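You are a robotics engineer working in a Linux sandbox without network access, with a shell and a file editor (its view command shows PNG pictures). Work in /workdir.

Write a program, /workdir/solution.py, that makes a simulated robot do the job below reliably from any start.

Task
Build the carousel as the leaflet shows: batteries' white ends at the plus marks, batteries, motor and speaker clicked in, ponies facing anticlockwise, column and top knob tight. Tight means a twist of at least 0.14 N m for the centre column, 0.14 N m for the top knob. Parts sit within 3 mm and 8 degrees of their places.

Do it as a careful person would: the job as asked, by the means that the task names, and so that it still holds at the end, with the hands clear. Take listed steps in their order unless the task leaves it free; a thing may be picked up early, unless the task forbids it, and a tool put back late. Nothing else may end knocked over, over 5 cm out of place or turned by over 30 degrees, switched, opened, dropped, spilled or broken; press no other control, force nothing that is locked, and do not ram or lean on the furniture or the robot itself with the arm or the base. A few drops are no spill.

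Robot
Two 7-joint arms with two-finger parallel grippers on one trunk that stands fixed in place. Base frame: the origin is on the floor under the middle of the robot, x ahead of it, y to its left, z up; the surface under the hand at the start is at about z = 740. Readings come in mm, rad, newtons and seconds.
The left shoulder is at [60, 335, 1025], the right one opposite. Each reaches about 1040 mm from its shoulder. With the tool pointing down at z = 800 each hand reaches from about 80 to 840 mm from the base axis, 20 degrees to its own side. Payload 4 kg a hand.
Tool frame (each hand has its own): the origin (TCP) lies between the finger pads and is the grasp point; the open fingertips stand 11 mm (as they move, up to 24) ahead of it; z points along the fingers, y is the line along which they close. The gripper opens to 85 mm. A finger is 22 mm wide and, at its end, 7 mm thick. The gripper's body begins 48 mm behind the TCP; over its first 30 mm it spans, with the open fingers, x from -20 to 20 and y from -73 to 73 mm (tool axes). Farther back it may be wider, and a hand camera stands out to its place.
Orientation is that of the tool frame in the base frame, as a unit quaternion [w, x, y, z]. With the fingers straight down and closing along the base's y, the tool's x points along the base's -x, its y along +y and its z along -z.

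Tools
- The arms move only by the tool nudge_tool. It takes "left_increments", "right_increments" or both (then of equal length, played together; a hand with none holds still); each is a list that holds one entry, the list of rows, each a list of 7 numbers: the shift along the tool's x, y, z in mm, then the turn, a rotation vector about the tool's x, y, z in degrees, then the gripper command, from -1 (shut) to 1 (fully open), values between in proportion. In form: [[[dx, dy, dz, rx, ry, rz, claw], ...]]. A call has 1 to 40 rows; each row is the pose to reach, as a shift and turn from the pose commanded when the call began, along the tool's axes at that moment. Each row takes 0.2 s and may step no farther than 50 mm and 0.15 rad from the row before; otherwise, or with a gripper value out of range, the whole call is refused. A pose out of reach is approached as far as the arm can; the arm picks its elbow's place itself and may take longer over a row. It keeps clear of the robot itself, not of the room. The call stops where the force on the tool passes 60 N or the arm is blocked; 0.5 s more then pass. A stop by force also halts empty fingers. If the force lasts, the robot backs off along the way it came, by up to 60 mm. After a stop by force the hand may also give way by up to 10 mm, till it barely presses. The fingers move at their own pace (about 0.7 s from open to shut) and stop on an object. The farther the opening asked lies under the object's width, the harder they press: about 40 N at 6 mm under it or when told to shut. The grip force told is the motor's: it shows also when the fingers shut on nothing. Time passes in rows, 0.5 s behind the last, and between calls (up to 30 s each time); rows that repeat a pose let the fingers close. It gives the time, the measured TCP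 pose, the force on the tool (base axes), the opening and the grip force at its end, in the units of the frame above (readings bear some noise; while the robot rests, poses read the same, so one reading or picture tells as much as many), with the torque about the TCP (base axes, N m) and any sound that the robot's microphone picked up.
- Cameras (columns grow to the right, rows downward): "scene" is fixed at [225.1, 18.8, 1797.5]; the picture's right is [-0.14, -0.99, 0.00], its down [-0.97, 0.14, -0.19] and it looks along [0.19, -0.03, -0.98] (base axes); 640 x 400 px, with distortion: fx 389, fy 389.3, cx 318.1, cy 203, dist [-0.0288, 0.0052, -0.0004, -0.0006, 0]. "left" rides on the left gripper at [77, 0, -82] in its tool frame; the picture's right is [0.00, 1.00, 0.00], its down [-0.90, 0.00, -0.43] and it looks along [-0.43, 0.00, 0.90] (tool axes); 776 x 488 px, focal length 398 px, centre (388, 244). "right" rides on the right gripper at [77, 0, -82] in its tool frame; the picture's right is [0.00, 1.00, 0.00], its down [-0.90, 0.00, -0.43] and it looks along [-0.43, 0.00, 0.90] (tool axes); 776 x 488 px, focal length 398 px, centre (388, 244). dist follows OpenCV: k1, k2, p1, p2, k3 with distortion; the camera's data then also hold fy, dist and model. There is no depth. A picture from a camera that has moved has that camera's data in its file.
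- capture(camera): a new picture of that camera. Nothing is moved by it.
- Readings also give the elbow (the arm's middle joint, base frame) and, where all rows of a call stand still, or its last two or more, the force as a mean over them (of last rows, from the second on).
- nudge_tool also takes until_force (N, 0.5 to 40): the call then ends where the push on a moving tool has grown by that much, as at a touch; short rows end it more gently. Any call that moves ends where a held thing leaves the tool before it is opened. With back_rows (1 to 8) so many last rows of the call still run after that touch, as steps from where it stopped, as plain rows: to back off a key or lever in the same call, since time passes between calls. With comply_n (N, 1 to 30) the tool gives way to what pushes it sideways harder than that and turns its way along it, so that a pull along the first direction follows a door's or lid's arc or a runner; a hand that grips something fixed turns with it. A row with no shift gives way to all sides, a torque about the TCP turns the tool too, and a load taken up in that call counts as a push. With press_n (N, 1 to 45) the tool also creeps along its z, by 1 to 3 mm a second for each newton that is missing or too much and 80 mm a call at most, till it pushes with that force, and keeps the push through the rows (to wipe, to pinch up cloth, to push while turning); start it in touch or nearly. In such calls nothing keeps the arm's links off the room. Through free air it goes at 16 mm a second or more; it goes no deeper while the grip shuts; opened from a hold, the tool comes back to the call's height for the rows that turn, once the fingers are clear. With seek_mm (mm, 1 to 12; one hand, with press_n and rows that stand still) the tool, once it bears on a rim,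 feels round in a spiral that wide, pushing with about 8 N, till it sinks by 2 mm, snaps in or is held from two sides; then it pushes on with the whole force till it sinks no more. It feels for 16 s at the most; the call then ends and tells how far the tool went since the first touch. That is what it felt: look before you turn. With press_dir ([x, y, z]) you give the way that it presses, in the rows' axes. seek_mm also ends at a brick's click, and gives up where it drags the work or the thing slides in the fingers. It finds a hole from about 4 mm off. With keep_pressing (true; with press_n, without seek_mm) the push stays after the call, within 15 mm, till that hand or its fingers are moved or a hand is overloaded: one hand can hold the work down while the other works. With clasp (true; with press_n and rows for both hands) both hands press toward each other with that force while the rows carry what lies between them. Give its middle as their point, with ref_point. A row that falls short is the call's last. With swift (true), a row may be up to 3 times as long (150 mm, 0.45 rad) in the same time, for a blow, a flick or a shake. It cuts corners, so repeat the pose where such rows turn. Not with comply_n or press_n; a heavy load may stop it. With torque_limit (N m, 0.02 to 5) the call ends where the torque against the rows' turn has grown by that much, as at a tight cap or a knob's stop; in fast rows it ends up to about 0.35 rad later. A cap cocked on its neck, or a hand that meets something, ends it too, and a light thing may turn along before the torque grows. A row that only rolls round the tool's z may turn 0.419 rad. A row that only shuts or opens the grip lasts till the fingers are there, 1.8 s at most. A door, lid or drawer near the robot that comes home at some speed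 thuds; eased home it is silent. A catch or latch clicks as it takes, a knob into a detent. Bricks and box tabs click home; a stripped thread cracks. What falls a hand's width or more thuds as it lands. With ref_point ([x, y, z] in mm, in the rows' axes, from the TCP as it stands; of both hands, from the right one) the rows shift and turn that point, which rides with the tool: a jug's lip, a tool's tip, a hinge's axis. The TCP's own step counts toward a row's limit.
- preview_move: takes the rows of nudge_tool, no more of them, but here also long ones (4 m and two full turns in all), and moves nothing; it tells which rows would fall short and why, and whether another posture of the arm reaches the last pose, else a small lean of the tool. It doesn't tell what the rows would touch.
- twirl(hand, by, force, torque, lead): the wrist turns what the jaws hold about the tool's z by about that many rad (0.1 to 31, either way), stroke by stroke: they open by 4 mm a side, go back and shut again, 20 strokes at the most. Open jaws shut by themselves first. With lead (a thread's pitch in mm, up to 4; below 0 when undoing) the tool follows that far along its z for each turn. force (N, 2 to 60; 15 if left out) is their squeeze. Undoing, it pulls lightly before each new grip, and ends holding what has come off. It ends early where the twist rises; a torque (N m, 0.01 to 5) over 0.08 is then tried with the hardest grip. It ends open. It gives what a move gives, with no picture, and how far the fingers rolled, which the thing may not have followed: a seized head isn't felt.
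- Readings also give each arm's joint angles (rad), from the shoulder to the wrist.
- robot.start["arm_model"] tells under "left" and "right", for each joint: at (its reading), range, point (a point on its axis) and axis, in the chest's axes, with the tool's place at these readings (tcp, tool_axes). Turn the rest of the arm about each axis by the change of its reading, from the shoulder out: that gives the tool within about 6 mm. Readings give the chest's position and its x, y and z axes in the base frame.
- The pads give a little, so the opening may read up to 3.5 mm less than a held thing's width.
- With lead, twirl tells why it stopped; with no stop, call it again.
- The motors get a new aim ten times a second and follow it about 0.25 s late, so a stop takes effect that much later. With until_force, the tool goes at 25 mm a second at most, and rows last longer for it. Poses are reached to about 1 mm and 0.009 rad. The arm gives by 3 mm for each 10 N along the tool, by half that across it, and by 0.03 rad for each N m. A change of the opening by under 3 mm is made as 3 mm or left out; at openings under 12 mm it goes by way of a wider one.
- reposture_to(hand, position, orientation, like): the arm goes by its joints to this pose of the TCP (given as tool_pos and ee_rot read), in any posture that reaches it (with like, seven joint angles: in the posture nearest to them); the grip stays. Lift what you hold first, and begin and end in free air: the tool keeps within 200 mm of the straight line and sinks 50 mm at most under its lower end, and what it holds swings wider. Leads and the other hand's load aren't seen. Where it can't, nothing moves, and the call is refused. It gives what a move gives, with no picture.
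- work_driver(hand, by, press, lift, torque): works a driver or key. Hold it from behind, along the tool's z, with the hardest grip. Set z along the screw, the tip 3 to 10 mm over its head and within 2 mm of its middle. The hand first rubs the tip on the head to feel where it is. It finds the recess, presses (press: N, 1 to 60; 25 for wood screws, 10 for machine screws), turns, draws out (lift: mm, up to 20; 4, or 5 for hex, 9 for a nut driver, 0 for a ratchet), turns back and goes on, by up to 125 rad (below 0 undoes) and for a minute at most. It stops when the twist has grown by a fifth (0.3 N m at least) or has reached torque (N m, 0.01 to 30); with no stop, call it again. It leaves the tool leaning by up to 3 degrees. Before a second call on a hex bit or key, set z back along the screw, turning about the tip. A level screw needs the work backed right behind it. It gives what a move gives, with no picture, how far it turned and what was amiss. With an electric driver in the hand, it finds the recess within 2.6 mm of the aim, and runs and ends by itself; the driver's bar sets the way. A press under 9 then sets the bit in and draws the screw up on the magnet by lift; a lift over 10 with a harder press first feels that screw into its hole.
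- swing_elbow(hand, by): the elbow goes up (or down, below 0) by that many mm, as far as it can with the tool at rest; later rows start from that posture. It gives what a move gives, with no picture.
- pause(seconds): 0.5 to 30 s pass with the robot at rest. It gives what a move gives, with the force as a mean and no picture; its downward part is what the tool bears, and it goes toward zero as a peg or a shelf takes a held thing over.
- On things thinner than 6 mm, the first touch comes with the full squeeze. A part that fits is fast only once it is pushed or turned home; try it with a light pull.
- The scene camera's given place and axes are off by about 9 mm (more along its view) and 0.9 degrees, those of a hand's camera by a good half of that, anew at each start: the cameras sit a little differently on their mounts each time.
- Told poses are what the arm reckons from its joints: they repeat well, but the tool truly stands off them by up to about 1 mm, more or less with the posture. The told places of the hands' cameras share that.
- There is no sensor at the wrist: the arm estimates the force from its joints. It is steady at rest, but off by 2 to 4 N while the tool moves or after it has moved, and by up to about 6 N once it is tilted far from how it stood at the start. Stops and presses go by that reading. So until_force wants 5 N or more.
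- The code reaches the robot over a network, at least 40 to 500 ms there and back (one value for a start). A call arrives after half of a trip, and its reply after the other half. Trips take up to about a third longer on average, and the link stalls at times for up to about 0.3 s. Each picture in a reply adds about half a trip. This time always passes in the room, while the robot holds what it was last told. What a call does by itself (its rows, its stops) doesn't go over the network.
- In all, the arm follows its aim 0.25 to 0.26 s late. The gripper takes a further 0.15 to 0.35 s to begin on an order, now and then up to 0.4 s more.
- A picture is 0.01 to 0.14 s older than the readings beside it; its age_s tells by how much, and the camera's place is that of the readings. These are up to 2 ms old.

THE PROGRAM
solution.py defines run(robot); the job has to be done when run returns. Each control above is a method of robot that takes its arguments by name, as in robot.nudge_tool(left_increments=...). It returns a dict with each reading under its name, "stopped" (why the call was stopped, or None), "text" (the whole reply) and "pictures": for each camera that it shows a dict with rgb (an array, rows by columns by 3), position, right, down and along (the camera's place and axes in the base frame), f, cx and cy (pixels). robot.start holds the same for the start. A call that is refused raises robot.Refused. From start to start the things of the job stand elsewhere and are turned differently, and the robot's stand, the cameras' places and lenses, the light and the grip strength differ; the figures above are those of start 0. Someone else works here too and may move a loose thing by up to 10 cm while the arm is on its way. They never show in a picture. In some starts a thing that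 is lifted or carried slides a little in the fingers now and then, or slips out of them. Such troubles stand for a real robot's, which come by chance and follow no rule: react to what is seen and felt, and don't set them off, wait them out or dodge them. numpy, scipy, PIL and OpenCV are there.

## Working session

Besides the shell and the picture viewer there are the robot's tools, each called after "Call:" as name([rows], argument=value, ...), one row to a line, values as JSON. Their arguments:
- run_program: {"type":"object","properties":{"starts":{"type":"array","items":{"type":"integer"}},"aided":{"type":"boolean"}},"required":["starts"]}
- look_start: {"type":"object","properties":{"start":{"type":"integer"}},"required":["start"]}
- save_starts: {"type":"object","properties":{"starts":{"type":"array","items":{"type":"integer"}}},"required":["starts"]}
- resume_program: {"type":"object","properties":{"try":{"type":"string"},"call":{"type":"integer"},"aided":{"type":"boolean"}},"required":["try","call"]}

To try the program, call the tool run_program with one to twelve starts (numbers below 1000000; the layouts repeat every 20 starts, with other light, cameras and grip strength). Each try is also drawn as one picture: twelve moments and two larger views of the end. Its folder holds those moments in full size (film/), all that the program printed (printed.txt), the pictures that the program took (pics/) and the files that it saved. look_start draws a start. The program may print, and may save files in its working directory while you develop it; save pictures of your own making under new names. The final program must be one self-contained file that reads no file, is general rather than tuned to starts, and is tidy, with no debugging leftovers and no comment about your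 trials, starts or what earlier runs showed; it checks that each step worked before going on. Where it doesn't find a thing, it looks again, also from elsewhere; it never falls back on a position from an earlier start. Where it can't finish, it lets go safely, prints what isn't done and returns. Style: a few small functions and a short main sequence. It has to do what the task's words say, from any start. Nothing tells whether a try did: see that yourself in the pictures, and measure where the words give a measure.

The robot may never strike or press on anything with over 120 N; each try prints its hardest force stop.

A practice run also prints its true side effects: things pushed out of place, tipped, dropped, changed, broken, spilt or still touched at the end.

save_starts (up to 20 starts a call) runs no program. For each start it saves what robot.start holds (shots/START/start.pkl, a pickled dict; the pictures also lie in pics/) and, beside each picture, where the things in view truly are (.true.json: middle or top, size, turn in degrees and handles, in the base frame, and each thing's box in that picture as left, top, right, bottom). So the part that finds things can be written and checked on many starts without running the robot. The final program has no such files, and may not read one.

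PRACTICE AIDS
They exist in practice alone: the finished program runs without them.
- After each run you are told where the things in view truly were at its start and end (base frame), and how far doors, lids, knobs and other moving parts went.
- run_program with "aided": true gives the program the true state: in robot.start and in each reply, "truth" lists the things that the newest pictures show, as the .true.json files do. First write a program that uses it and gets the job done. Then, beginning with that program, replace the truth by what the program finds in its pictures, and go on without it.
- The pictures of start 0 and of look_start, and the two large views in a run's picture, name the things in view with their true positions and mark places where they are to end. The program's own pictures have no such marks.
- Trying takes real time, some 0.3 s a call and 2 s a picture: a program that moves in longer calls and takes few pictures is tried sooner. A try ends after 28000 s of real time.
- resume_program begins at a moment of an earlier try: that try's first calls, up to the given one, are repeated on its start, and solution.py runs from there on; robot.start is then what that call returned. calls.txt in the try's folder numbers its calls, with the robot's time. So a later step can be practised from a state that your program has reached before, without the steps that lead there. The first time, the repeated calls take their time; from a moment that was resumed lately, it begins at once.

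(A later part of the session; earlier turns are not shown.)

```bash
cd /workdir/dev; cat src/f_job.py
```

```text
# ---------------------------------------------------------------- choosing a grip

LEANS = [(0, 0), (4, 0), (-4, 0), (8, 0), (-8, 0), (14, 0), (-14, 0), (20, 0), (-20, 0)]
IMPOSSIBLE = 1000.0


@dataclass
class Plan:
    """An arm, its tool's pose in the part's frame, and the part's pose at the end."""
    cost: float
    arm: Arm
    grip: np.ndarray
    target: np.ndarray


def grip_pose(kind, turn, lean):
    pitch, roll = lean
    lift = 9 * abs(np.sin(np.radians(pitch)))
    return pose(*kind.tips) @ pose(z=lift, yaw=turn) @ DOWN @ pose(pitch=pitch, roll=roll) @ pose(z=-TIP)


def pose_cost(arm, T, rise, points, tight, roomy):
    """How awkward it is for the arm to come straight down to this pose."""
    stretch = arm.stretch(pose(z=rise) @ T)
    bearing = heading(T[:3, 3] - arm.shoulder)
    roll = abs((yaw_of(T) - bearing + 180) % 360 - 180)
    if stretch > REACH or roll > MAX_ROLL - 3:
        return IMPOSSIBLE
    points = apply(T, points)
    return (max(0, stretch - 680) / 20 + (roll / 100) ** 4 + max(0, -arm.sign * bearing - 45) / 8
            + 30 * (tight(points) < 0).any() + 3 * (tight(points) < 0).sum() + 0.2 * (roomy(points) < 0).sum())


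def plan_move(bench, thing, target, entry, free_turn=False, upright=False):
    """The best way for one arm to take the thing to the target."""
    kind = thing.kind
    reliefs = bench.relief(0.5, thing), bench.relief(10, thing)
    wide, narrow = hand_points(kind.width + 14), hand_points(kind.width + 4.5)
    spins = range(0, 360, 15 if free_turn or not kind.period else kind.period)
    best = Plan(np.inf, None, None, None)
    for arm, lean in product(bench.arms, LEANS[:1] if upright else LEANS):
        grips = {turn: grip_pose(kind, turn, lean) for turn in range(0, 360, 15)}
        putting = {turn: pose_cost(arm, target @ grip, entry, narrow, *reliefs) for turn, grip in grips.items()}
        for square, skew in product(kind.grips, range(-kind.leeway, kind.leeway + 1, 15)):
            turn = (square + skew) % 360
            spin = min(spins, key=lambda s: putting[(turn + s) % 360])
            cost = pose_cost(arm, thing.pose @ grips[turn], 25, wide, *reliefs) + putting[(turn + spin) % 360]
            cost += norm(lean) / 2 + (skew / 17) ** 2
            if cost < best.cost:
                best = Plan(cost, arm, grips[turn], target @ pose(yaw=spin))
    return best


def free_places(bench, thing, places, room=30):
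    """Those of the places (x, y) where the bare mat has room for the thing."""
    reach = thing.kind.radius + room
    disc = np.vstack([ring(r, 0, 16) for r in np.linspace(5, reach, 5)])
    places = np.array([(x, y, TABLE, 0) for x, y in places])
    bare = np.max([np.prod(spot_match(view, TABLE_TOP, disc, places), axis=0) for view in bench.views], axis=0)
    gaps = bench.relief(8, thing)
    return [pose(*place) for place in places[bare > 0.85] if gaps(disc[:, :3] + place[:3]).min() > -1]


def plan_relay(bench, thing, step, seat):
    """A move to a free place on the mat, from which a second move gets the thing to its seat."""
    options = []
    for place in free_places(bench, thing, product(range(360, 640, 30), range(-330, 331, 30))):
        options.append((norm(place[:2, 3] - (480, 0)), place))
    plans = []
    for _, place in sorted(options, key=lambda option: option[0])[:6]:
        for turn in range(0, step.kind.period or 1, 90):
            stop = place @ pose(yaw=yaw_of(thing.pose) + turn)
            first, start = plan_move(bench, thing, stop, 15), thing.pose
            thing.pose = stop
            second = plan_move(bench, thing, seat, step.entry, upright=step.fastening == "screw")
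            thing.pose = start
            plans.append(replace(first, cost=first.cost + second.cost + 10))
    return min(plans, key=lambda plan: plan.cost, default=Plan(np.inf, None, None, None))


# ---------------------------------------------------------------- handling

PITCH = 1.0
TIGHT = 0.14
SIDESTEPS = [(0, 0, 0), (45, 25, -10), (-35, -30, -25), (0, 0, -10)]


def view_of(bench, arm, thing, tool, sidestep):
    """A picture of a thing from above, with the hand turned as in this pose."""
    height = max(85, 1.8 * thing.kind.radius, thing.kind.height + 55)
    over = pose(*apply(thing.pose, (0, 0, height)) - tool[:3, 3]) @ tool @ pose(*sidestep)
    over[2, 3] += max(0, 20 - bench.relief(10)(apply(over, hand_points(70))).min())
    bench.travel(arm, arm.within_reach(over, height / 2), 70)
    return arm.look()


def inspect(bench, arm, thing, tool):
    """Measures where a thing is, if need be from several places."""
    for sidestep in SIDESTEPS:
        if bench.sight(view_of(bench, arm, thing, tool, sidestep), thing) < 15:
            return
    raise Trouble(f"the {thing.kind.name} is not where it was")


def pick(bench, plan, thing):
    arm, kind, planned = plan.arm, thing.kind, thing.pose
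    inspect(bench, arm, thing, thing.pose @ plan.grip)
    if apart(thing.pose, planned) > 15:
        raise Trouble(f"the {kind.name} was moved")
    goal = thing.pose @ plan.grip
    arm.set_fingers(kind.width + 14)
    bench.travel(arm, arm.within_reach(pose(z=kind.height - kind.tips[2] + 6) @ goal))
    if arm.slide(goal, 5, settle=1, until_force=10):
        raise Trouble(f"the fingers met something beside the {kind.name}")
    arm.set_fingers(0)
    if abs(arm.width - kind.width) > 3:
        raise Trouble(f"the fingers missed the {kind.name}")
    arm.load, arm.hold = thing, inv(plan.grip)
    note('gripped', kind.name, arm.width, arm.reading('grasp_force'))
    arm.rise(22, 8)


def release(arm):
    """Lets go and draws the fingers up clear of the thing."""
    thing, arm.load = arm.load, None
    thing.pose = level(arm.aim @ arm.hold)
    arm.set_fingers(max(arm.width + 4.5, 13))
    arm.rise(thing.kind.height - thing.kind.tips[2] + 8)


def level(T):
    return pose(*T[:3, 3], yaw_of(T))


def put_down(bench, arm, place):
    thing = arm.load
    bench.travel(arm, arm.within_reach(pose(z=15) @ place @ inv(arm.hold)))
    arm.sink(pose(z=-22) @ arm.aim, 6)
    release(arm)
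    thing.pose[2, 3] = place[2, 3]


def check_hold(arm, view):
    """Measures how the part sits in the fingers."""
    kind = arm.load.kind

    def held(step):
        return pose(z=TIP - 5) @ from_step(step) @ pose(z=5 - TIP) @ arm.hold

    spreads = (3, 0.5, 0.15, 0.5, 1, 3 if kind.period else 0)
    step, share = solve(lambda s: [(view, moved(kind.edges, view.tool @ held(s)))], spreads, (8, 5, 3, 2))
    note('hold', kind.name, step, share, view=view, kind=kind, T=view.tool @ held(step))
    if share > 0.35:
        arm.hold = held(step)
    view.hide(kind.solids, view.tool @ arm.hold)


def line_up(bench, arm, step, seat):
    """Holds the part just above its seat, by a picture of both. Returns the tool's pose with the part seated."""
    anchor = bench.built(step.anchor)
    bench.travel(arm, arm.within_reach(pose(z=step.entry + 12) @ anchor.pose @ seat @ inv(arm.hold)))
    view = arm.look()
    check_hold(arm, view)
    if step.kind.radius < 40 and bench.sight(view, anchor) > 10:
        raise Trouble(f"the {step.anchor.name} is not where it was")
    return nearest_turn(step.kind, anchor.pose @ seat, arm.aim @ arm.hold) @ inv(arm.hold)


def insert(bench, arm, step, seat):
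    """Lowers the part into its seat, trying a little to each side if it catches."""
    for offset in [(0, 0), (0, 0), (0.8, 0), (-0.8, 0), (0, 0.8), (0, -0.8), (1.7, 0), (-1.7, 0)]:
        goal = line_up(bench, arm, step, seat) @ pose(*offset)
        arm.slide(pose(z=step.entry) @ goal, settle=2)
        arm.sink(pose(z=-9) @ goal, 6 if step.fastening else 10)
        note('insert', step.kind.name, offset, arm.tool[:3, 3] - goal[:3, 3], arm.clicked, 'z', (arm.tool @ arm.hold)[2, 3] - TABLE)
        if arm.tool[2, 3] - goal[2, 3] < -5:
            raise Trouble(f"the {step.kind.name} met no seat")
        if arm.tool[2, 3] - goal[2, 3] < step.slack:
            return
    raise Trouble(f"the {step.kind.name} did not go in")


def click_in(arm):
    """Presses the part home, in the grip and, if that brings no click, with the closed fingertips."""
    kind = arm.load.kind
    if not arm.clicked and kind is not MOTOR:
        arm.sink(pose(z=-18) @ arm.aim, 24, 1.5)
    release(arm)
    for force in (25, 32, 39):
        if not arm.clicked:
            above = arm.aim
            arm.set_fingers(0)
            arm.sink(pose(z=-10 - 0.65 * force) @ above, force, 1.5)
            arm.slide(above)
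    if not arm.clicked:
        raise Trouble(f"the {kind.name} did not click in")


def press_and_turn(arm, axis, sweep, limit):
    """Turns clockwise about the upright axis, pressing so that the base stays put. Tells whether the limit came."""
    start = pose(z=arm.tool[2, 3] - arm.aim[2, 3] - 5) @ arm.aim
    turns = np.r_[0, np.linspace(0, sweep, int(sweep / 8.3) + 2)]
    return arm.follow([axis @ pose(z=-PITCH * a / 360, yaw=-a) @ inv(axis) @ start for a in turns], torque_limit=limit)


def screw_down(arm):
    """Turns the part stroke by stroke till it is tight.

    The twist is the torque that goes when the fingers open. Once they slip, it reads about 0.6 of what they gave.
    """
    kind, axis, height = arm.load.kind, level(arm.aim @ arm.hold), arm.tool[2, 3]
    arm.load, twists = None, []
    for _ in range(32):
        roll = arm.split(arm.aim)[5]
        stiff = twists and twists[-1] > 0.5 * TIGHT
        if stiff or press_and_turn(arm, axis, max(1, roll + MAX_ROLL - 20), 0.22):
            press_and_turn(arm, axis, 15, 0.7)
        loaded, rolled = arm.reading("moment")[2], arm.split(arm.aim)[5]
        arm.set_fingers(kind.width + 8)
        twists.append(loaded - arm.reading("moment")[2])
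        note('stroke', roll, arm.split(arm.tool)[[2, 5]], height, 'twist', twists[-1])
        if twists[-1] > 1.3 * TIGHT or sum(twist > 0.7 * TIGHT for twist in twists[-4:]) == 4:
            arm.rise(kind.height - kind.tips[2] + 13)
            return
        height -= PITCH * (roll - rolled) / 360
        arm.slide(arm.join(np.r_[axis[:2, 3], height, 0, 0, rolled if rolled > -60 else MAX_ROLL - 5]))
        arm.set_fingers(0)
        if abs(arm.width - kind.width) > 3:
            raise Trouble(f"the fingers missed the {kind.name}")
    raise Trouble(f"the {kind.name} did not get tight")


def confirm(bench, arm, step, seat, thing):
    """Checks in a picture that the part sits in its seat."""
    anchor = bench.built(step.anchor)
    for sidestep in SIDESTEPS:
        thing.pose = anchor.pose @ seat
        view = view_of(bench, arm, thing, arm.aim, sidestep)
        if thing.kind.radius < 40:
            bench.sight(view.behind([thing]), anchor)
        T, share = refine([view], thing.kind, anchor.pose @ seat, (20, 20, 0, 0, 0, 3))
        miss = to_step(inv(anchor.pose @ seat) @ T)
        note('confirm', miss, share, view=view, kind=thing.kind, T=T)
        if share > 0.4 and norm(miss[:2]) < 3 + thing.kind.radius // 40 * 3 and abs(miss[5]) < 8:
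            thing.pose, thing.built = anchor.pose @ seat, True
            return
    raise Trouble(f"the {thing.kind.name} is not in its place")


def fit_part(bench, step):
    """Takes a loose part to its seat and fastens it there."""
    anchor = bench.built(step.anchor)
    for _ in range(3):
        seat = anchor.pose @ step.seat
        options = [(plan_move(bench, thing, seat, step.entry, upright=step.fastening == "screw"), thing)
                   for thing in bench.loose(step.kind)]
        if not options:
            raise Trouble(f"no {step.kind.name} was found")
        plan, thing = min(options, key=lambda option: option[0].cost)
        note('plan', step.kind.name, plan.arm.side, plan.cost, plan.arm.split(thing.pose @ plan.grip).round(), plan.arm.split(plan.target @ plan.grip).round())
        relay = plan_relay(bench, thing, step, seat) if plan.cost > 20 else plan
        if min(relay.cost, plan.cost) >= IMPOSSIBLE:
            raise Trouble(f"the {step.kind.name} is out of reach")
        if relay.cost >= plan.cost:
            break
        note('relay', relay.arm.side, relay.cost, relay.target[:2, 3])
        pick(bench, relay, thing)
        put_down(bench, relay.arm, relay.target)
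    arm, seat = plan.arm, inv(anchor.pose) @ plan.target
    if step.kind.radius > 40 or step is STEPS[0]:
        inspect(bench, arm, anchor, plan.target @ plan.grip)
    pick(bench, plan, thing)
    arm.clicked = False
    insert(bench, arm, step, seat)
    if step.fastening == "click":
        click_in(arm)
    elif step.fastening == "screw":
        screw_down(arm)
    else:
        release(arm)
    confirm(bench, arm, step, seat, thing)


def bring_near(bench):
    """Shifts the base a little if no arm could stand upright over the finished carousel."""
    base = bench.built(BASE)

    def stretch(T):
        return min(arm.stretch(T @ pose(z=215) @ DOWN) for arm in bench.arms)

    if stretch(base.pose) > REACH:
        gaps = bench.relief(6, base)
        places = [pose(*shift) @ base.pose for r in (0, 20, 30, 40) for shift in ring(r, 0)[:, :2]]
        places = [T for T in places if gaps(apply(T, ring(BASE.radius, 0, 90)[:, :3])).min() > -1] or [base.pose]
        plan = plan_move(bench, base, min(places, key=stretch), 15)
        pick(bench, plan, base)
        put_down(bench, plan.arm, plan.target)


def let_go(bench):
    """Sets down whatever is held on a free place of the mat, and opens the fingers."""
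    for arm in bench.arms:
        if arm.load:
            here = arm.aim @ arm.hold
            places = free_places(bench, arm.load, product(range(340, 640, 20), range(-400, 401, 20)))
            places = [place @ pose(yaw=yaw_of(here)) for place in places]
            places = [place for place in places if arm.stretch(place @ inv(arm.hold)) < REACH - 20 and abs(arm.split(place @ inv(arm.hold))[5]) < MAX_ROLL]
            put_down(bench, arm, min(places, key=lambda place: apart(place, here), default=arm.load.pose))
        elif arm.opening == 0:
            arm.set_fingers(arm.width + 13)


def persist(bench, action, tries=3):
    """Runs the action; after any trouble, lets go, looks the table over again and tries anew."""
    for attempt in range(tries):
        try:
            if attempt or not bench.views:
                let_go(bench)
                bench.survey()
            action()
            return True
        except Trouble as trouble:
            print(f"Trouble: {trouble}.")
    return False


def run(robot):
    bench = Bench(robot)
    if not persist(bench, lambda: bring_near(bench)):
        return
    for step in STEPS:
        if not persist(bench, lambda: fit_part(bench, step), 2):
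            return
    for arm in bench.arms:
        bench.park(arm)
```

Call:
run_program(starts=[0,2,4,5,6,7], aided=true)

```text
start 0: the program ran to its end; ended at 766 s after 369 calls; force stops 0; side effects: none; picture: runs/020_start0/film.png
truly, at the start (base frame, mm): carousel base middle [552.0, -60.0, 768.0], turned -90.0 degrees; crown gear middle [448.0, -318.0, 748.0], turned -99.0 degrees; turntable middle [569.0, 299.0, 748.0], turned 47.0 degrees; pony middle [342.0, 152.0, 787.0], turned -90.0 degrees; pony middle [342.0, 86.0, 787.0], turned -90.0 degrees; pony middle [341.0, 20.0, 787.0], turned -90.0 degrees; pony middle [392.0, 152.0, 787.0], turned -90.0 degrees; pony middle [392.0, 86.0, 787.0], turned -90.0 degrees; pony middle [391.0, 20.0, 787.0], turned -90.0 degrees; striped canopy middle [635.0, -257.0, 760.0], turned 4.0 degrees; collar middle [522.0, -263.0, 744.0], turned -144.0 degrees; battery middle [472.0, -379.0, 747.0], turned 91.0 degrees; battery middle [478.0, -187.0, 747.0], turned 169.0 degrees; carousel motor middle [396.0, -77.0, 747.0], turned -140.0 degrees; speaker middle [608.0, 78.0, 746.0], turned 71.0 degrees; centre column middle [655.0, -382.0, 801.0], turned -74.0 degrees
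truly, at the end (base frame, mm): carousel base middle [554.0, -59.0, 768.0], turned -96.0 degrees; turntable middle [554.0, -59.0, 778.0], turned 24.0 degrees; pony middle [510.0, -27.0, 816.0], turned -126.0 degrees; pony middle [342.0, 86.0, 787.0], turned -90.0 degrees; pony middle [341.0, 15.0, 787.0], turned -90.0 degrees; pony middle [603.0, -37.0, 816.0], turned 115.0 degrees; pony middle [559.0, -5.0, 816.0], turned 174.0 degrees; pony middle [504.0, -81.0, 816.0], turned -65.0 degrees; striped canopy middle [635.0, -257.0, 760.0], turned 4.0 degrees; collar middle [522.0, -263.0, 744.0], turned -144.0 degrees; centre column middle [554.0, -59.0, 847.0], turned -74.0 degrees; top knob middle [463.0, -429.0, 755.0], turned -176.0 degrees; pony stand middle [367.0, 86.0, 747.0], turned -90.0 degrees; cell rest middle [407.0, -195.0, 745.0], turned -90.0 degrees; green plug middle [527.0, 530.0, 747.0], turned -90.0 degrees
123 Trouble: the base is not where it was.
337 Trouble: the pony slipped out of the fingers.
369 Trouble: the pony is not where it was.

start 2: the program ran to its end; ended at 978 s after 437 calls; force stops 0; side effects: none; picture: runs/020_start2/film.png
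truly, at the start (base frame, mm): carousel base middle [614.0, -86.0, 768.0], turned -92.0 degrees; crown gear middle [482.0, -496.0, 748.0], turned 129.0 degrees; turntable middle [642.0, 117.0, 748.0], turned 18.0 degrees; pony middle [453.0, 282.0, 787.0], turned -88.0 degrees; pony middle [455.0, 216.0, 787.0], turned -88.0 degrees; pony middle [458.0, 150.0, 787.0], turned -88.0 degrees; pony middle [503.0, 284.0, 787.0], turned -88.0 degrees; pony middle [505.0, 218.0, 787.0], turned -88.0 degrees; pony middle [508.0, 152.0, 787.0], turned -88.0 degrees; striped canopy middle [652.0, -278.0, 760.0], turned 175.0 degrees; collar middle [501.0, -415.0, 744.0], turned 83.0 degrees; battery middle [438.0, 69.0, 747.0], turned 85.0 degrees; battery middle [531.0, -287.0, 747.0], turned -13.0 degrees; carousel motor middle [385.0, -185.0, 747.0], turned 13.0 degrees; speaker middle [416.0, -98.0, 746.0], turned 41.0 degrees; centre column middle [539.0, -375.0, 801.0], turned -106.0 degrees
truly, at the end (base frame, mm): carousel base middle [615.0, -88.0, 768.0], turned -91.0 degrees; turntable middle [615.0, -88.0, 778.0], turned 28.0 degrees; pony middle [614.0, -142.0, 816.0], turned -2.0 degrees; pony middle [663.0, -63.0, 816.0], turned 118.0 degrees; pony middle [618.0, -34.0, 816.0], turned 178.0 degrees; pony middle [570.0, -59.0, 816.0], turned -123.0 degrees; pony middle [568.0, -113.0, 816.0], turned -63.0 degrees; striped canopy middle [615.0, -87.0, 872.0], turned -154.0 degrees; centre column middle [615.0, -88.0, 847.0], turned -96.0 degrees; top knob middle [615.0, -88.0, 915.0], turned 169.0 degrees; green plug middle [577.0, 530.0, 747.0], turned -90.0 degrees; bridge plate middle [547.0, -695.0, 746.0], turned -93.0 degrees; winch case middle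 [647.0, -690.0, 763.0], turned -88.0 degrees
50 Trouble: the battery slipped out of the fingers.

start 4: the program ran to its end; ended at 926 s after 436 calls; force stops 0; side effects: none; picture: runs/020_start4/film.png
truly, at the start (base frame, mm): carousel base middle [587.0, 152.0, 768.0], turned -90.0 degrees; crown gear middle [420.0, -292.0, 748.0], turned 61.0 degrees; turntable middle [630.0, 425.0, 748.0], turned -141.0 degrees; pony middle [401.0, 461.0, 787.0], turned -112.0 degrees; pony middle [377.0, 399.0, 787.0], turned -112.0 degrees; pony middle [352.0, 338.0, 787.0], turned -112.0 degrees; pony middle [448.0, 442.0, 787.0], turned -112.0 degrees; pony middle [423.0, 381.0, 787.0], turned -112.0 degrees; pony middle [399.0, 320.0, 787.0], turned -112.0 degrees; striped canopy middle [615.0, -54.0, 760.0], turned 23.0 degrees; collar middle [360.0, 73.0, 744.0], turned 27.0 degrees; battery middle [357.0, 189.0, 747.0], turned -147.0 degrees; battery middle [474.0, 15.0, 747.0], turned -161.0 degrees; carousel motor middle [442.0, -67.0, 747.0], turned -116.0 degrees; speaker middle [426.0, 156.0, 746.0], turned -140.0 degrees; centre column middle [459.0, -149.0, 801.0], turned -71.0 degrees
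truly, at the end (base frame, mm): carousel base middle [589.0, 151.0, 768.0], turned -89.0 degrees; turntable middle [589.0, 151.0, 778.0], turned -149.0 degrees; striped canopy middle [588.0, 152.0, 872.0], turned 30.0 degrees; collar middle [589.0, 152.0, 896.0], turned 101.0 degrees; top knob middle [589.0, 151.0, 915.0], turned -75.0 degrees; bridge plate middle [497.0, -495.0, 746.0], turned -93.0 degrees; pony stand middle [400.0, 390.0, 747.0], turned -112.0 degrees; green plug middle [527.0, 730.0, 747.0], turned -90.0 degrees; winch case middle [597.0, -490.0, 763.0], turned -88.0 degrees

start 5: the program ran to its end; ended at 252 s after 127 calls; force stops 0; side effects: ca speaker is still touched; picture: runs/020_start5/film.png
truly, at the start (base frame, mm): carousel base middle [595.0, 105.0, 768.0], turned 92.0 degrees; crown gear middle [304.0, 264.0, 748.0], turned -75.0 degrees; turntable middle [592.0, 405.0, 748.0], turned 61.0 degrees; pony middle [361.0, 473.0, 787.0], turned -79.0 degrees; pony middle [374.0, 408.0, 787.0], turned -79.0 degrees; pony middle [387.0, 343.0, 787.0], turned -79.0 degrees; pony middle [411.0, 482.0, 787.0], turned -79.0 degrees; pony middle [423.0, 417.0, 787.0], turned -79.0 degrees; pony middle [436.0, 353.0, 787.0], turned -79.0 degrees; striped canopy middle [613.0, -87.0, 760.0], turned -5.0 degrees; collar middle [457.0, 31.0, 744.0], turned -109.0 degrees; battery middle [457.0, -127.0, 747.0], turned -93.0 degrees; battery middle [328.0, -249.0, 747.0], turned -31.0 degrees; carousel motor middle [277.0, 138.0, 747.0], turned 9.0 degrees; speaker middle [451.0, 183.0, 746.0], turned 137.0 degrees; centre column middle [502.0, -210.0, 801.0], turned -109.0 degrees
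truly, at the end (base frame, mm): carousel base middle [595.0, 106.0, 768.0], turned 92.0 degrees; crown gear middle [304.0, 264.0, 748.0], turned -75.0 degrees; turntable middle [592.0, 405.0, 748.0], turned 61.0 degrees; pony middle [361.0, 473.0, 787.0], turned -79.0 degrees; pony middle [374.0, 408.0, 787.0], turned -79.0 degrees; pony middle [387.0, 343.0, 787.0], turned -79.0 degrees; pony middle [411.0, 482.0, 787.0], turned -79.0 degrees; pony middle [423.0, 417.0, 787.0], turned -79.0 degrees; striped canopy middle [613.0, -87.0, 760.0], turned -5.0 degrees; collar middle [457.0, 31.0, 744.0], turned -109.0 degrees; battery middle [594.0, 149.0, 755.0], turned 91.0 degrees; battery middle [596.0, 63.0, 755.0], turned 91.0 degrees; carousel motor middle [277.0, 138.0, 747.0], turned 9.0 degrees; speaker middle [645.0, 109.0, 770.0], turned 170.0 degrees; centre column middle [502.0, -210.0, 801.0], turned -109.0 degrees; top knob middle [397.0, -187.0, 755.0], turned 78.0 degrees
89 Trouble: the base is not where it was.
127 Trouble: the base is not where it was.

start 6: the program ran to its end; ended at 338 s after 165 calls; force stops 0; side effects: none; picture: runs/020_start6/film.png
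truly, at the start (base frame, mm): carousel base middle [681.0, 76.0, 768.0], turned 80.0 degrees; crown gear middle [651.0, -342.0, 748.0], turned -159.0 degrees; turntable middle [692.0, 397.0, 748.0], turned -91.0 degrees; pony middle [501.0, 386.0, 787.0], turned -112.0 degrees; pony middle [476.0, 325.0, 787.0], turned -112.0 degrees; pony middle [451.0, 264.0, 787.0], turned -112.0 degrees; pony middle [547.0, 367.0, 787.0], turned -112.0 degrees; pony middle [522.0, 306.0, 787.0], turned -112.0 degrees; pony middle [497.0, 245.0, 787.0], turned -112.0 degrees; striped canopy middle [650.0, -116.0, 760.0], turned -92.0 degrees; collar middle [819.0, -197.0, 744.0], turned -30.0 degrees; battery middle [508.0, -292.0, 747.0], turned 8.0 degrees; battery middle [490.0, 80.0, 747.0], turned 35.0 degrees; carousel motor middle [477.0, 164.0, 747.0], turned -113.0 degrees; speaker middle [621.0, 272.0, 746.0], turned 167.0 degrees; centre column middle [639.0, -281.0, 801.0], turned -91.0 degrees
truly, at the end (base frame, mm): turntable middle [692.0, 397.0, 748.0], turned -91.0 degrees; pony middle [451.0, 264.0, 787.0], turned -112.0 degrees; striped canopy middle [650.0, -116.0, 760.0], turned -92.0 degrees; carousel motor middle [477.0, 164.0, 747.0], turned -113.0 degrees; top knob middle [440.0, -127.0, 755.0], turned 18.0 degrees; pony stand middle [499.0, 315.0, 747.0], turned -112.0 degrees; cell rest middle [507.0, -45.0, 745.0], turned -90.0 degrees
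116 Trouble: the battery did not click in.
165 Trouble: no battery was found.

start 7: the program ran to its end; ended at 948 s after 463 calls; force stops 0; side effects: none; picture: runs/020_start7/film.png
truly, at the start (base frame, mm): carousel base middle [552.0, 90.0, 768.0], turned -90.0 degrees; crown gear middle [404.0, -225.0, 748.0], turned 62.0 degrees; turntable middle [663.0, 325.0, 748.0], turned -110.0 degrees; pony middle [408.0, 395.0, 787.0], turned -96.0 degrees; pony middle [401.0, 330.0, 787.0], turned -96.0 degrees; pony middle [393.0, 264.0, 787.0], turned -96.0 degrees; pony middle [458.0, 390.0, 787.0], turned -96.0 degrees; pony middle [450.0, 324.0, 787.0], turned -96.0 degrees; pony middle [443.0, 259.0, 787.0], turned -96.0 degrees; striped canopy middle [594.0, -85.0, 760.0], turned -91.0 degrees; collar middle [354.0, -120.0, 744.0], turned 147.0 degrees; battery middle [659.0, 35.0, 747.0], turned 179.0 degrees; battery middle [350.0, 166.0, 747.0], turned 103.0 degrees; carousel motor middle [399.0, 41.0, 747.0], turned 98.0 degrees; speaker middle [362.0, 117.0, 746.0], turned -51.0 degrees; centre column middle [535.0, -265.0, 801.0], turned -63.0 degrees
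truly, at the end (base frame, mm): carousel base middle [552.0, 90.0, 768.0], turned -99.0 degrees; turntable middle [552.0, 90.0, 778.0], turned -159.0 degrees; pony middle [602.0, 110.0, 816.0], turned 112.0 degrees; pony middle [510.0, 124.0, 816.0], turned -128.0 degrees; pony middle [594.0, 56.0, 816.0], turned 52.0 degrees; pony middle [544.0, 37.0, 816.0], turned -8.0 degrees; pony middle [560.0, 143.0, 816.0], turned 172.0 degrees; pony middle [502.0, 70.0, 816.0], turned -68.0 degrees; striped canopy middle [552.0, 89.0, 872.0], turned -100.0 degrees; collar middle [552.0, 90.0, 896.0], turned 151.0 degrees; centre column middle [552.0, 90.0, 847.0], turned -64.0 degrees; top knob middle [552.0, 90.0, 915.0], turned -10.0 degrees; bridge plate middle [497.0, -545.0, 746.0], turned -93.0 degrees; winch case middle [597.0, -540.0, 763.0], turned -88.0 degrees; pony stand middle [425.0, 327.0, 747.0], turned -96.0 degrees
123 Trouble: the fingers missed the crown gear.
```

```bash
cd /workdir/runs; cat 020_start0/notes.txt | cut -c1-200 | sed -n '1,400p' | grep -n "" | sed -n '25,75p'; echo ...; tail -40 020_start0/notes.txt | cut -c1-220
```

```text
25:  94 sight base 0.47 0.82 [ 0.1  -0.41  0.    0.    0.    0.15]
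26:  94 confirm [0.17 0.16 0.   0.   0.   0.95] 0.49
27:  94 plan speaker left 0.03 [608.  78. 771.   0.   0.  -5.] [502. -61. 775.  -0.   0.  42.]
28:  96 sight speaker 0.45 0.95 [-0.15 -0.17  0.    0.    0.    0.  ]
29: 100 gripped speaker 27.20 39.7
30: 104 hold speaker [-0.08  0.6   0.02  0.01 -0.37  0.  ] 0.65
31: 104 sight base 0.46 0.63 [ 0.33  0.18  0.    0.    0.   -0.03]
32: 106 insert speaker (0, 0) [ 0.13 -0.17  1.08] False z 5.08
33: 107    > heard: snap
34: 112 sight base 0.70 0.73 [ 0.01  0.23  0.    0.    0.   -0.16]
35: 112 confirm [-0.21  0.05  0.    0.    0.   -0.  ] 0.78
36: 112 plan motor right 0.70 [398. -79. 770.   0.   0. -91.] [592. -60. 774.  -0.   0. -27.]
37: 115 sight motor 0.34 0.90 [ 0.06 -0.17  0.    0.    0.    3.74]
38: 119 gripped motor 20.00 40.1
39: 123 hold motor [ 0.27  0.64 -0.03  0.   -0.8   0.66] 0.69
40: 123 sight base 0.25 0.61 [-0.36  0.83  0.    0.    0.   -0.45]
41: 123 sight base 0.20 0.21 [-13.03  -6.72  -0.     0.     0.    12.52]
42: 123 sight base 0.20 0.19 [-17.65 -10.75  -0.     0.     0.    17.87]
43: 123 sight base 0.24 0.11 [ 74.32 -24.5   -0.     0.     0.   -71.73]
44: 123 sight base 0.27 0.12 [73.24 25.29  0.    0.    0.   71.86]
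45: 123 PRINT Trouble: the base is not where it was.
46: 151 missing []
47: 151 plan motor left 0.02 [596.  80. 770.   0.   0.  25.] [591. -60. 774.  -0.   0.  37.]
48: 158 sight motor 0.76 0.92 [-1.27 -0.14 -0.    0.    0.    1.04]
49: 162 gripped motor 19.60 39.8
50: 166 hold motor [-0.39  0.5  -0.01  0.03  0.53 -0.01] 0.81
51: 166 sight base 0.33 0.70 [ 1.39 -0.41  0.    0.    0.    0.18]
52: 168 insert motor (0, 0) [ 0.11 -0.46  2.02] False z 6.02
53: 172    > heard: snap
54: 177 sight base 0.47 0.77 [-0.74 -0.17  0.    0.    0.   -0.03]
55: 177 confirm [-0.51  0.18  0.    0.    0.   -0.17] 0.84
56: 177 plan crown gear right 0.80 [ 445. -318.  771.    0.    0.  -21.] [551. -61. 786.  -0.   0. -14.]
57: 180 sight crown gear 0.82 0.94 [ 1.19 -1.82  0.    0.    0.   23.56]
58: 184 gripped crown gear 18.40 40.1
59: 188 hold crown gear [ 0.14  0.66 -0.02  0.02 -0.61  0.44] 0.57
60: 188 sight base 0.40 0.79 [ 0.45  0.39  0.    0.    0.   -0.62]
61: 190 insert crown gear (0, 0) [ 0.17  0.45 -2.07] False z 12.93
62: 195 sight base 0.49 0.82 [ 0.31  1.26  0.    0.    0.   -0.06]
63: 195 confirm [ 0.03 -0.34  0.    0.    0.    0.22] 0.52
64: 195 plan turntable left 0.40 [568. 299. 771.   0.   0.  -9.] [552. -59. 801.   0.   0.   8.]
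65: 198 sight base 0.50 0.89 [-0.22 -0.71  0.    0.    0.    0.58]
66: 200 sight turntable 0.73 0.97 [-0.13 -1.08 -0.    0.    0.    0.27]
67: 204 gripped turntable 26.00 40.2
68: 208 hold turntable [-0.34  0.56  0.06  0.14 -0.08 -0.03] 0.77
69: 210 insert turntable (0, 0) [ 0.3  -0.31 -0.26] False z 29.75
70: 215 confirm [ 0.24 -0.05  0.    0.    0.    0.02] 0.92
71: 215 plan centre column right 0.00 [ 656. -382.  826.    0.    0.    5.] [552. -60. 872.  -0.   0.   1.]
72: 218 sight centre column 0.86 0.78 [-1.56 -0.19 -0.    0.    0.    0.  ]
73: 222 gripped centre column 21.20 39.3
74: 226 hold centre column [-0.12  0.89 -0.03 -0.29  0.69  0.  ] 0.59
75: 226 sight turntable 0.70 0.85 [ 0.85  0.29  0.    0.    0.   -0.43]
...
 278 confirm [-0.13  0.3   0.    0.    0.    0.23] 0.78
 278 plan pony left 0.17 [393.  86. 837.  -0.   0.  37.] [559.  -6. 866.   0.  -0. -62.]
 280 sight pony 0.64 0.68 [ 1.16 -1.06  0.    0.    0.   -0.58]
 284 gripped pony 4.80 37.0
 288 hold pony [ 0.53  0.61  0.   -0.05 -0.47  0.67] 0.85
 288 sight turntable 0.65 0.87 [ 0.41 -0.13  0.    0.    0.    0.02]
 290 insert pony (0, 0) [ 0.21 -0.23 -0.1 ] False z 33.90
 295 sight turntable 0.67 0.91 [-0.12  0.34  0.    0.    0.   -0.04]
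 295 confirm [-0.14  0.13  0.    0.    0.   -0.44] 0.73
 295 plan pony left 0.02 [344. 152. 837.  -0.   0.  37.] [509. -27. 866.   0.   0.   3.]
 297 sight pony 0.69 0.71 [-0.27 -2.04 -0.    0.    0.   -5.  ]
 301 gripped pony 4.80 36.7
 305 hold pony [ 0.86  0.61  0.    0.07 -1.32  1.26] 0.87
 305 sight turntable 0.55 0.83 [ 0.04 -0.27  0.    0.    0.    0.  ]
 307 insert pony (0, 0) [ 0.97 -0.75  0.12] False z 34.13
 312 sight turntable 0.54 0.86 [ 0.04 -0.    0.    0.    0.   -0.04]
 312 confirm [0.39 0.28 0.   0.   0.   0.45] 0.66
 312 plan pony left 0.24 [392.  20. 837.  -0.   0.  44.] [504. -81. 866.  -0.   0.  67.]
 314 sight pony 0.62 0.63 [ 0.91 -0.73 -0.    0.    0.   -0.54]
 318 gripped pony 4.80 37.0
 322 hold pony [ 1.37  0.63  0.01  0.19 -0.66  0.98] 0.87
 322 sight turntable 0.56 0.82 [-0.19 -0.13  0.    0.    0.    0.12]
 324 insert pony (0, 0) [ 0.35 -0.81  0.31] False z 34.32
 329 sight turntable 0.54 0.86 [ 0.12  0.12  0.    0.    0.   -0.04]
 329 confirm [0.48 0.41 0.   0.   0.   0.69] 0.70
 329 plan pony right 0.95 [343.  21. 837.  -0.   0. -51.] [ 547. -113.  866.   -0.    0.   59.]
 332 sight pony 0.65 0.69 [ 0.64 -2.22 -0.    0.    0.   -1.37]
 336 gripped pony 4.80 36.8
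 337 PRINT Trouble: the pony slipped out of the fingers.
 361 missing []
 361 plan pony right 0.88 [342.  14. 837.  -0.   0. -48.] [ 547. -113.  866.   -0.    0.   59.]
 363 sight pony 0.49 0.29 [ 0.15 -1.   -0.    0.    0.    2.25]
 363 sight pony 0.49 0.29 [ 0.15 -1.   -0.    0.    0.    2.25]
 365 sight pony 0.64 0.35 [ 0.65 -1.78 -0.    0.    0.    1.93]
 365 sight pony 0.64 0.35 [ 0.65 -1.78 -0.    0.    0.    1.93]
 367 sight pony 0.58 0.39 [-0.11 -1.37 -0.    0.    0.    1.95]
 367 sight pony 0.58 0.39 [-0.11 -1.37 -0.    0.    0.    1.95]
 369 sight pony 0.59 0.35 [ 1.15 -1.83 -0.    0.    0.   -0.4 ]
 369 sight pony 0.59 0.35 [ 1.15 -1.83 -0.    0.    0.   -0.4 ]
 369 PRINT Trouble: the pony is not where it was.
```

View /workdir/runs/020_start0/film.png

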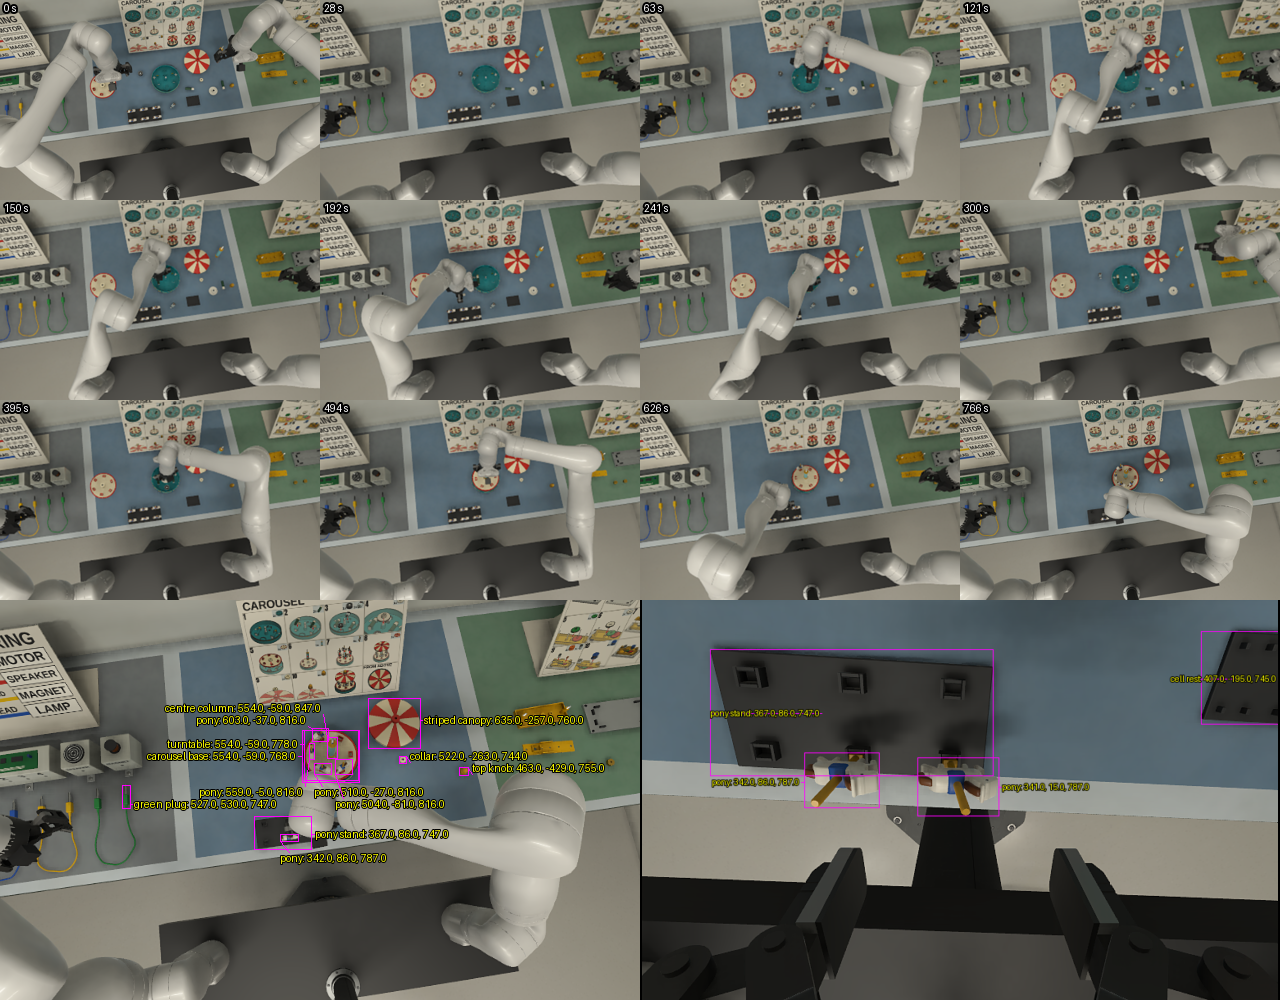

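```bash
cd /workdir/dev; cat lg.py | head -40; python lg.py 020_start0 335 340 pony | cut -c1-420; echo; python lg.py 020_start2 45 52 battery | cut -c1-420
```

```text
import sys
from rl import *
L=rlog(sys.argv[1]); a,b=int(sys.argv[2]),int(sys.argv[3]); names=sys.argv[4].split(',') if len(sys.argv)>4 else []
for i,(n,kw,r) in enumerate(L):
    if i<a or i>b: continue
    if not isinstance(r,dict): print(i,n,r); continue
    tr=[(t['name'][:8],[int(x) for x in t['centre']],round(t['yaw']),t.get('tilt')) for t in r.get('truth',[]) if t['name'] in names]
    if 't' not in r or n=='capture': print(i,n,[p['file'].split('/')[-1] for p in r['pictures'].values()],tr); continue
    s='right' if 'right_increments' in kw else 'left'
    rows=kw.get(s+'_increments',[[]])[0]
    print(i,s[0],len(rows),*[f'{k[:5]}={v}' for k,v in kw.items() if 'incr' not in k],'STOP' if r['stopped'] else '',np.array(r[s+'_tool_pos']),'j7',round(np.degrees(r[s+'_joint angles'][6])),'w',r[s+'_grip_width'],r[s+'_grasp_force'],'F',r[s+'_contact_force'],'M',r[s+'_moment'][2],*tr)
335 r 6 until=10  [340.9  20.1 837.2] j7 -74 w 19.2 0.0 F [0.7, 1.6, 2.1] M 0.02 ('pony', [510, -27, 816], -126, 0) ('pony', [342, 86, 787], -90, 0) ('pony', [341, 20, 787], -90, 0) ('pony', [603, -37, 816], 115, 0) ('pony', [559, -5, 816], 174, 0) ('pony', [504, -81, 816], -65, 0)
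336 r 1  [341.   20.1 837.4] j7 -74 w 4.8 36.8 F [1.0, 1.6, 2.3] M 0.01 ('pony', [510, -27, 816], -126, 0) ('pony', [342, 86, 787], -90, 0) ('pony', [341, 20, 787], -90, 0) ('pony', [603, -37, 816], 115, 0) ('pony', [559, -5, 816], 174, 0) ('pony', [504, -81, 816], -65, 0)
337 r 3  [341.3  19.8 859.9] j7 -73 w 0.0 24.9 F [0.8, 0.9, 0.6] M -0.16 ('pony', [510, -27, 816], -126, 0) ('pony', [342, 86, 787], -90, 0) ('pony', [341, 15, 787], -90, 8) ('pony', [603, -37, 816], 115, 0) ('pony', [559, -5, 816], 174, 0) ('pony', [504, -81, 816], -65, 0)
338 r 1  [341.1  19.7 859.9] j7 -73 w 12.8 0.2 F [0.7, 0.9, 0.6] M -0.15 ('pony', [510, -27, 816], -126, 0) ('pony', [342, 86, 787], -90, 0) ('pony', [341, 15, 787], -90, 8) ('pony', [603, -37, 816], 115, 0) ('pony', [559, -5, 816], 174, 0) ('pony', [504, -81, 816], -65, 0)
339 r 1  [341.2  20.5 867.8] j7 -72 w 12.8 0.1 F [0.4, 1.3, -0.5] M -0.08 ('pony', [510, -27, 816], -126, 0) ('pony', [342, 86, 787], -90, 0) ('pony', [341, 15, 787], -90, 8) ('pony', [603, -37, 816], 115, 0) ('pony', [559, -5, 816], 174, 0) ('pony', [504, -81, 816], -65, 0)
340 r 19  [ 368.2 -560.4 1029.4] j7 -1 w 12.8 0.1 F [0.9, 1.7, 2.5] M -0.08 ('pony', [510, -27, 816], -126, 0) ('pony', [342, 86, 787], -90, 0) ('pony', [341, 15, 787], -90, 8) ('pony', [603, -37, 816], 115, 0) ('pony', [559, -5, 816], 174, 0) ('pony', [504, -81, 816], -65, 0)

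45 r 1  [ 533.8 -288.7  826.7] j7 34 w 28.1 0.1 F [1.7, -0.1, -1.5] M 0.05 ('battery', [438, 69, 747], 85, 0) ('battery', [531, -287, 747], -13, 0)
46 r 4  [ 532.  -287.6  784.3] j7 32 w 28.1 0.1 F [1.2, -2.1, 0.3] M 0.15 ('battery', [438, 69, 747], 85, 0) ('battery', [531, -287, 747], -13, 0)
47 r 5 until=10  [ 532.2 -287.4  766.9] j7 31 w 28.1 0.0 F [-0.2, -0.2, 1.2] M 0.16 ('battery', [438, 69, 747], 85, 0) ('battery', [531, -287, 747], -13, 0)
48 r 1  [ 532.2 -287.5  767. ] j7 31 w 14.0 23.9 F [-0.1, -0.3, 1.4] M 0.17 ('battery', [438, 69, 747], 85, 0) ('battery', [532, -287, 747], -12, 2)
49 r 3  [ 531.7 -288.4  789.4] j7 32 w 14.0 24.0 F [1.1, -0.1, -2.5] M -0.04 ('battery', [438, 69, 747], 85, 0) ('battery', [531, -288, 769], -12, 2)
50 r 2 STOP [ 532.3 -287.5  837.7] j7 35 w 0.0 18.5 F [1.2, -3.1, -0.6] M 0.05 ('battery', [438, 69, 747], 85, 0) ('battery', [528, -280, 747], 173, 92)
51 r 1  [ 532.3 -287.5  837.6] j7 35 w 12.8 0.1 F [1.2, -3.2, -0.6] M 0.05 ('battery', [438, 69, 747], 85, 0) ('battery', [526, -280, 747], 176, 101)
52 r 19  [ 369.9 -559.9 1030. ] j7 -9 w 12.8 0.0 F [0.9, 0.8, -1.9] M 0.07 ('battery', [438, 69, 747], 85, 0) ('battery', [526, -280, 747], 176, 101)
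```

```bash
cd /workdir/runs; sed -n '12,36p' 020_start2/notes.txt | cut -c1-200; echo; echo 5; tail -n +18 020_start5/notes.txt | cut -c1-200; echo; echo 6; cat 020_start6/notes.txt | cut -c1-220
```

```text
  75 sight base 0.74 0.84 [ 0.74 -0.92  0.    0.    0.    0.09]
  77 sight battery 0.84 0.55 [-1.5   0.12  0.    0.    0.   -0.09]
  81 gripped battery 14.00 23.4
  85 hold battery [ 1.19  0.18  0.   -0.   -0.02  0.85] 0.54
  85 sight base 0.72 0.65 [ 1.    0.23  0.    0.    0.   -0.02]
  87 insert battery (0, 0) [0.04 0.24 5.1 ] False z 12.90
  88    > heard: snap
  94 sight base 0.76 0.75 [-0.53 -0.07  0.    0.    0.    0.41]
  94 confirm [ 0.24 -0.56  0.    0.    0.    1.4 ] 0.49
  94 plan battery right 7.52 [435.  68. 768.  -1.  -8. 128.] [ 619. -130.  776.    0.    8.  -21.]
  97 sight battery 0.90 0.52 [-0.1  -0.54 -0.    0.    0.    0.79]
 101 gripped battery 14.00 23.6
 105 hold battery [ 0.98  0.16  0.   -0.   -0.06  0.92] 0.44
 105 sight base 0.37 0.71 [-0.9  -0.77  0.    0.    0.    0.04]
 107 insert battery (0, 0) [0.27 0.52 3.84] False z 11.65
 108    > heard: snap
 114 sight base 0.41 0.78 [-0.58 -0.27  0.    0.    0.    0.37]
 114 confirm [0.17 0.06 0.   0.   0.   1.04] 0.48
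 114 plan speaker right 0.00 [ 418. -103.  771.   -0.    0.   -3.] [565. -88. 775.   0.   0. -26.]
 116 sight speaker 0.85 0.92 [-0.1   3.55  0.    0.    0.    0.  ]
 120 gripped speaker 27.20 23.7
 124 hold speaker [-0.54  0.87  0.01 -0.02 -0.93  0.  ] 0.67
 124 sight base 0.48 0.61 [ 0.99 -0.21  0.    0.    0.   -0.08]
 126 insert speaker (0, 0) [-0.05  0.06  1.08] False z 5.08
 127    > heard: snap

5
  70 sight base 0.48 0.66 [ 0.36 -0.38  0.    0.    0.   -0.09]
  72 insert battery (0, 0) [ 0.05 -0.56  3.6 ] False z 11.40
  73    > heard: snap
  79 sight base 0.50 0.75 [-0.49 -0.59  0.    0.    0.    0.04]
  79 confirm [-0.21  0.61  0.    0.    0.   -0.56] 0.50
  79 plan speaker left 0.00 [448. 183. 771.   0.   0.   6.] [643. 107. 775.  -0.   0.  23.]
  81 sight speaker 0.35 0.95 [ 0.72 -0.61 -0.    0.    0.    0.  ]
  85 gripped speaker 27.60 23.8
  89 hold speaker [ 0.67  0.87  0.02  0.05 -0.82  0.  ] 0.74
  89 sight base 0.18 0.62 [-0.86 -0.12  0.    0.    0.   -0.53]
  89 sight base 0.25 0.14 [ 7.47  5.65 -0.    0.    0.   67.06]
  89 sight base 0.30 0.12 [-11.21 -12.55  -0.     0.     0.   -57.61]
  89 sight base 0.26 0.05 [-78.65  -2.28  -0.     0.     0.    92.56]
  89 sight base 0.21 0.05 [-77.68 -57.33   0.     0.     0.   125.64]
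  89 PRINT Trouble: the base is not where it was.
 116 missing []
 116 plan speaker left 0.00 [621. 241. 771.   0.   0.  -6.] [643. 110. 775.  -0.   0.  23.]
 119 sight speaker 0.30 0.94 [-0.65 -1.17 -0.    0.    0.    0.  ]
 123 gripped speaker 27.60 23.9
 127 hold speaker [ 0.62  0.89  0.03 -0.03 -0.53  0.  ] 0.76
 127 sight base 0.16 0.62 [-0.22  1.75  0.    0.    0.   -0.81]
 127 sight base 0.27 0.18 [ -3.68   4.08   0.     0.     0.   -72.4 ]
 127 sight base 0.27 0.10 [-112.73    6.6    -0.      0.      0.    177.56]
 127 sight base 0.29 0.04 [-77.9  -55.86   0.     0.     0.   128.13]
 127 sight base 0.26 0.08 [-67.34   6.11   0.     0.     0.   106.55]
 127 PRINT Trouble: the base is not where it was.

6
  30 calib right canopy [-2.28 -0.29  5.82  0.32  0.2  -0.  ] 0.97
  39 calib left base [ 0.79 -0.72 -2.36 -0.76 -0.51 -0.31] 0.91
  39 missing ['turntable', 'pony']
  64 missing ['turntable', 'pony']
  64 plan battery left 1.05 [489.  80. 767.   0.   0. -23.] [674.  34. 775.   0.   0.  16.]
  67 sight base 0.69 0.85 [-0.29  0.69  0.    0.    0.   -0.07]
  69 sight battery 0.41 0.58 [-0.31 -0.5  -0.    0.    0.   -1.07]
  73 gripped battery 14.00 32.3
  77 hold battery [ 0.21  0.06  0.   -0.    0.03  0.  ] 0.50
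  77 sight base 0.58 0.71 [-0.19 -0.12  0.    0.    0.    0.09]
  79 insert battery (0, 0) [-0.54 -0.54  3.4 ] False z 11.20
  80    > heard: snap
  86 sight base 0.69 0.77 [-0.26  0.14  0.    0.    0.   -0.3 ]
  86 confirm [-0.23  0.05  0.    0.    0.    0.28] 0.46
  86 plan battery left 9.86 [ 510. -287.  769.  -14.   -2.  -28.] [683. 119. 776.  -2. -14.   9.]
  88 sight battery 0.54 0.58 [ 1.98  2.23  0.    0.    0.   -0.33]
  92 gripped battery 14.00 31.8
  96 hold battery [ 0.37  0.06  0.   -0.    0.05  0.03] 0.48
  96 sight base 0.47 0.83 [-0.17 -0.14  0.    0.    0.    0.06]
  98 insert battery (0, 0) [-0.14 -0.16  8.43] False z 16.20
 101 hold battery [-0.57  0.03 -0.   -0.    0.09  0.04] 0.46
 101 sight base 0.42 0.86 [0.04 0.06 0.   0.   0.   0.01]
 103 insert battery (0, 0) [-0.86  0.46  5.88] False z 13.68
 116 PRINT Trouble: the battery did not click in.
 139 missing ['pony', 'battery']
 165 missing ['pony', 'battery']
 165 PRINT Trouble: no battery was found.
```

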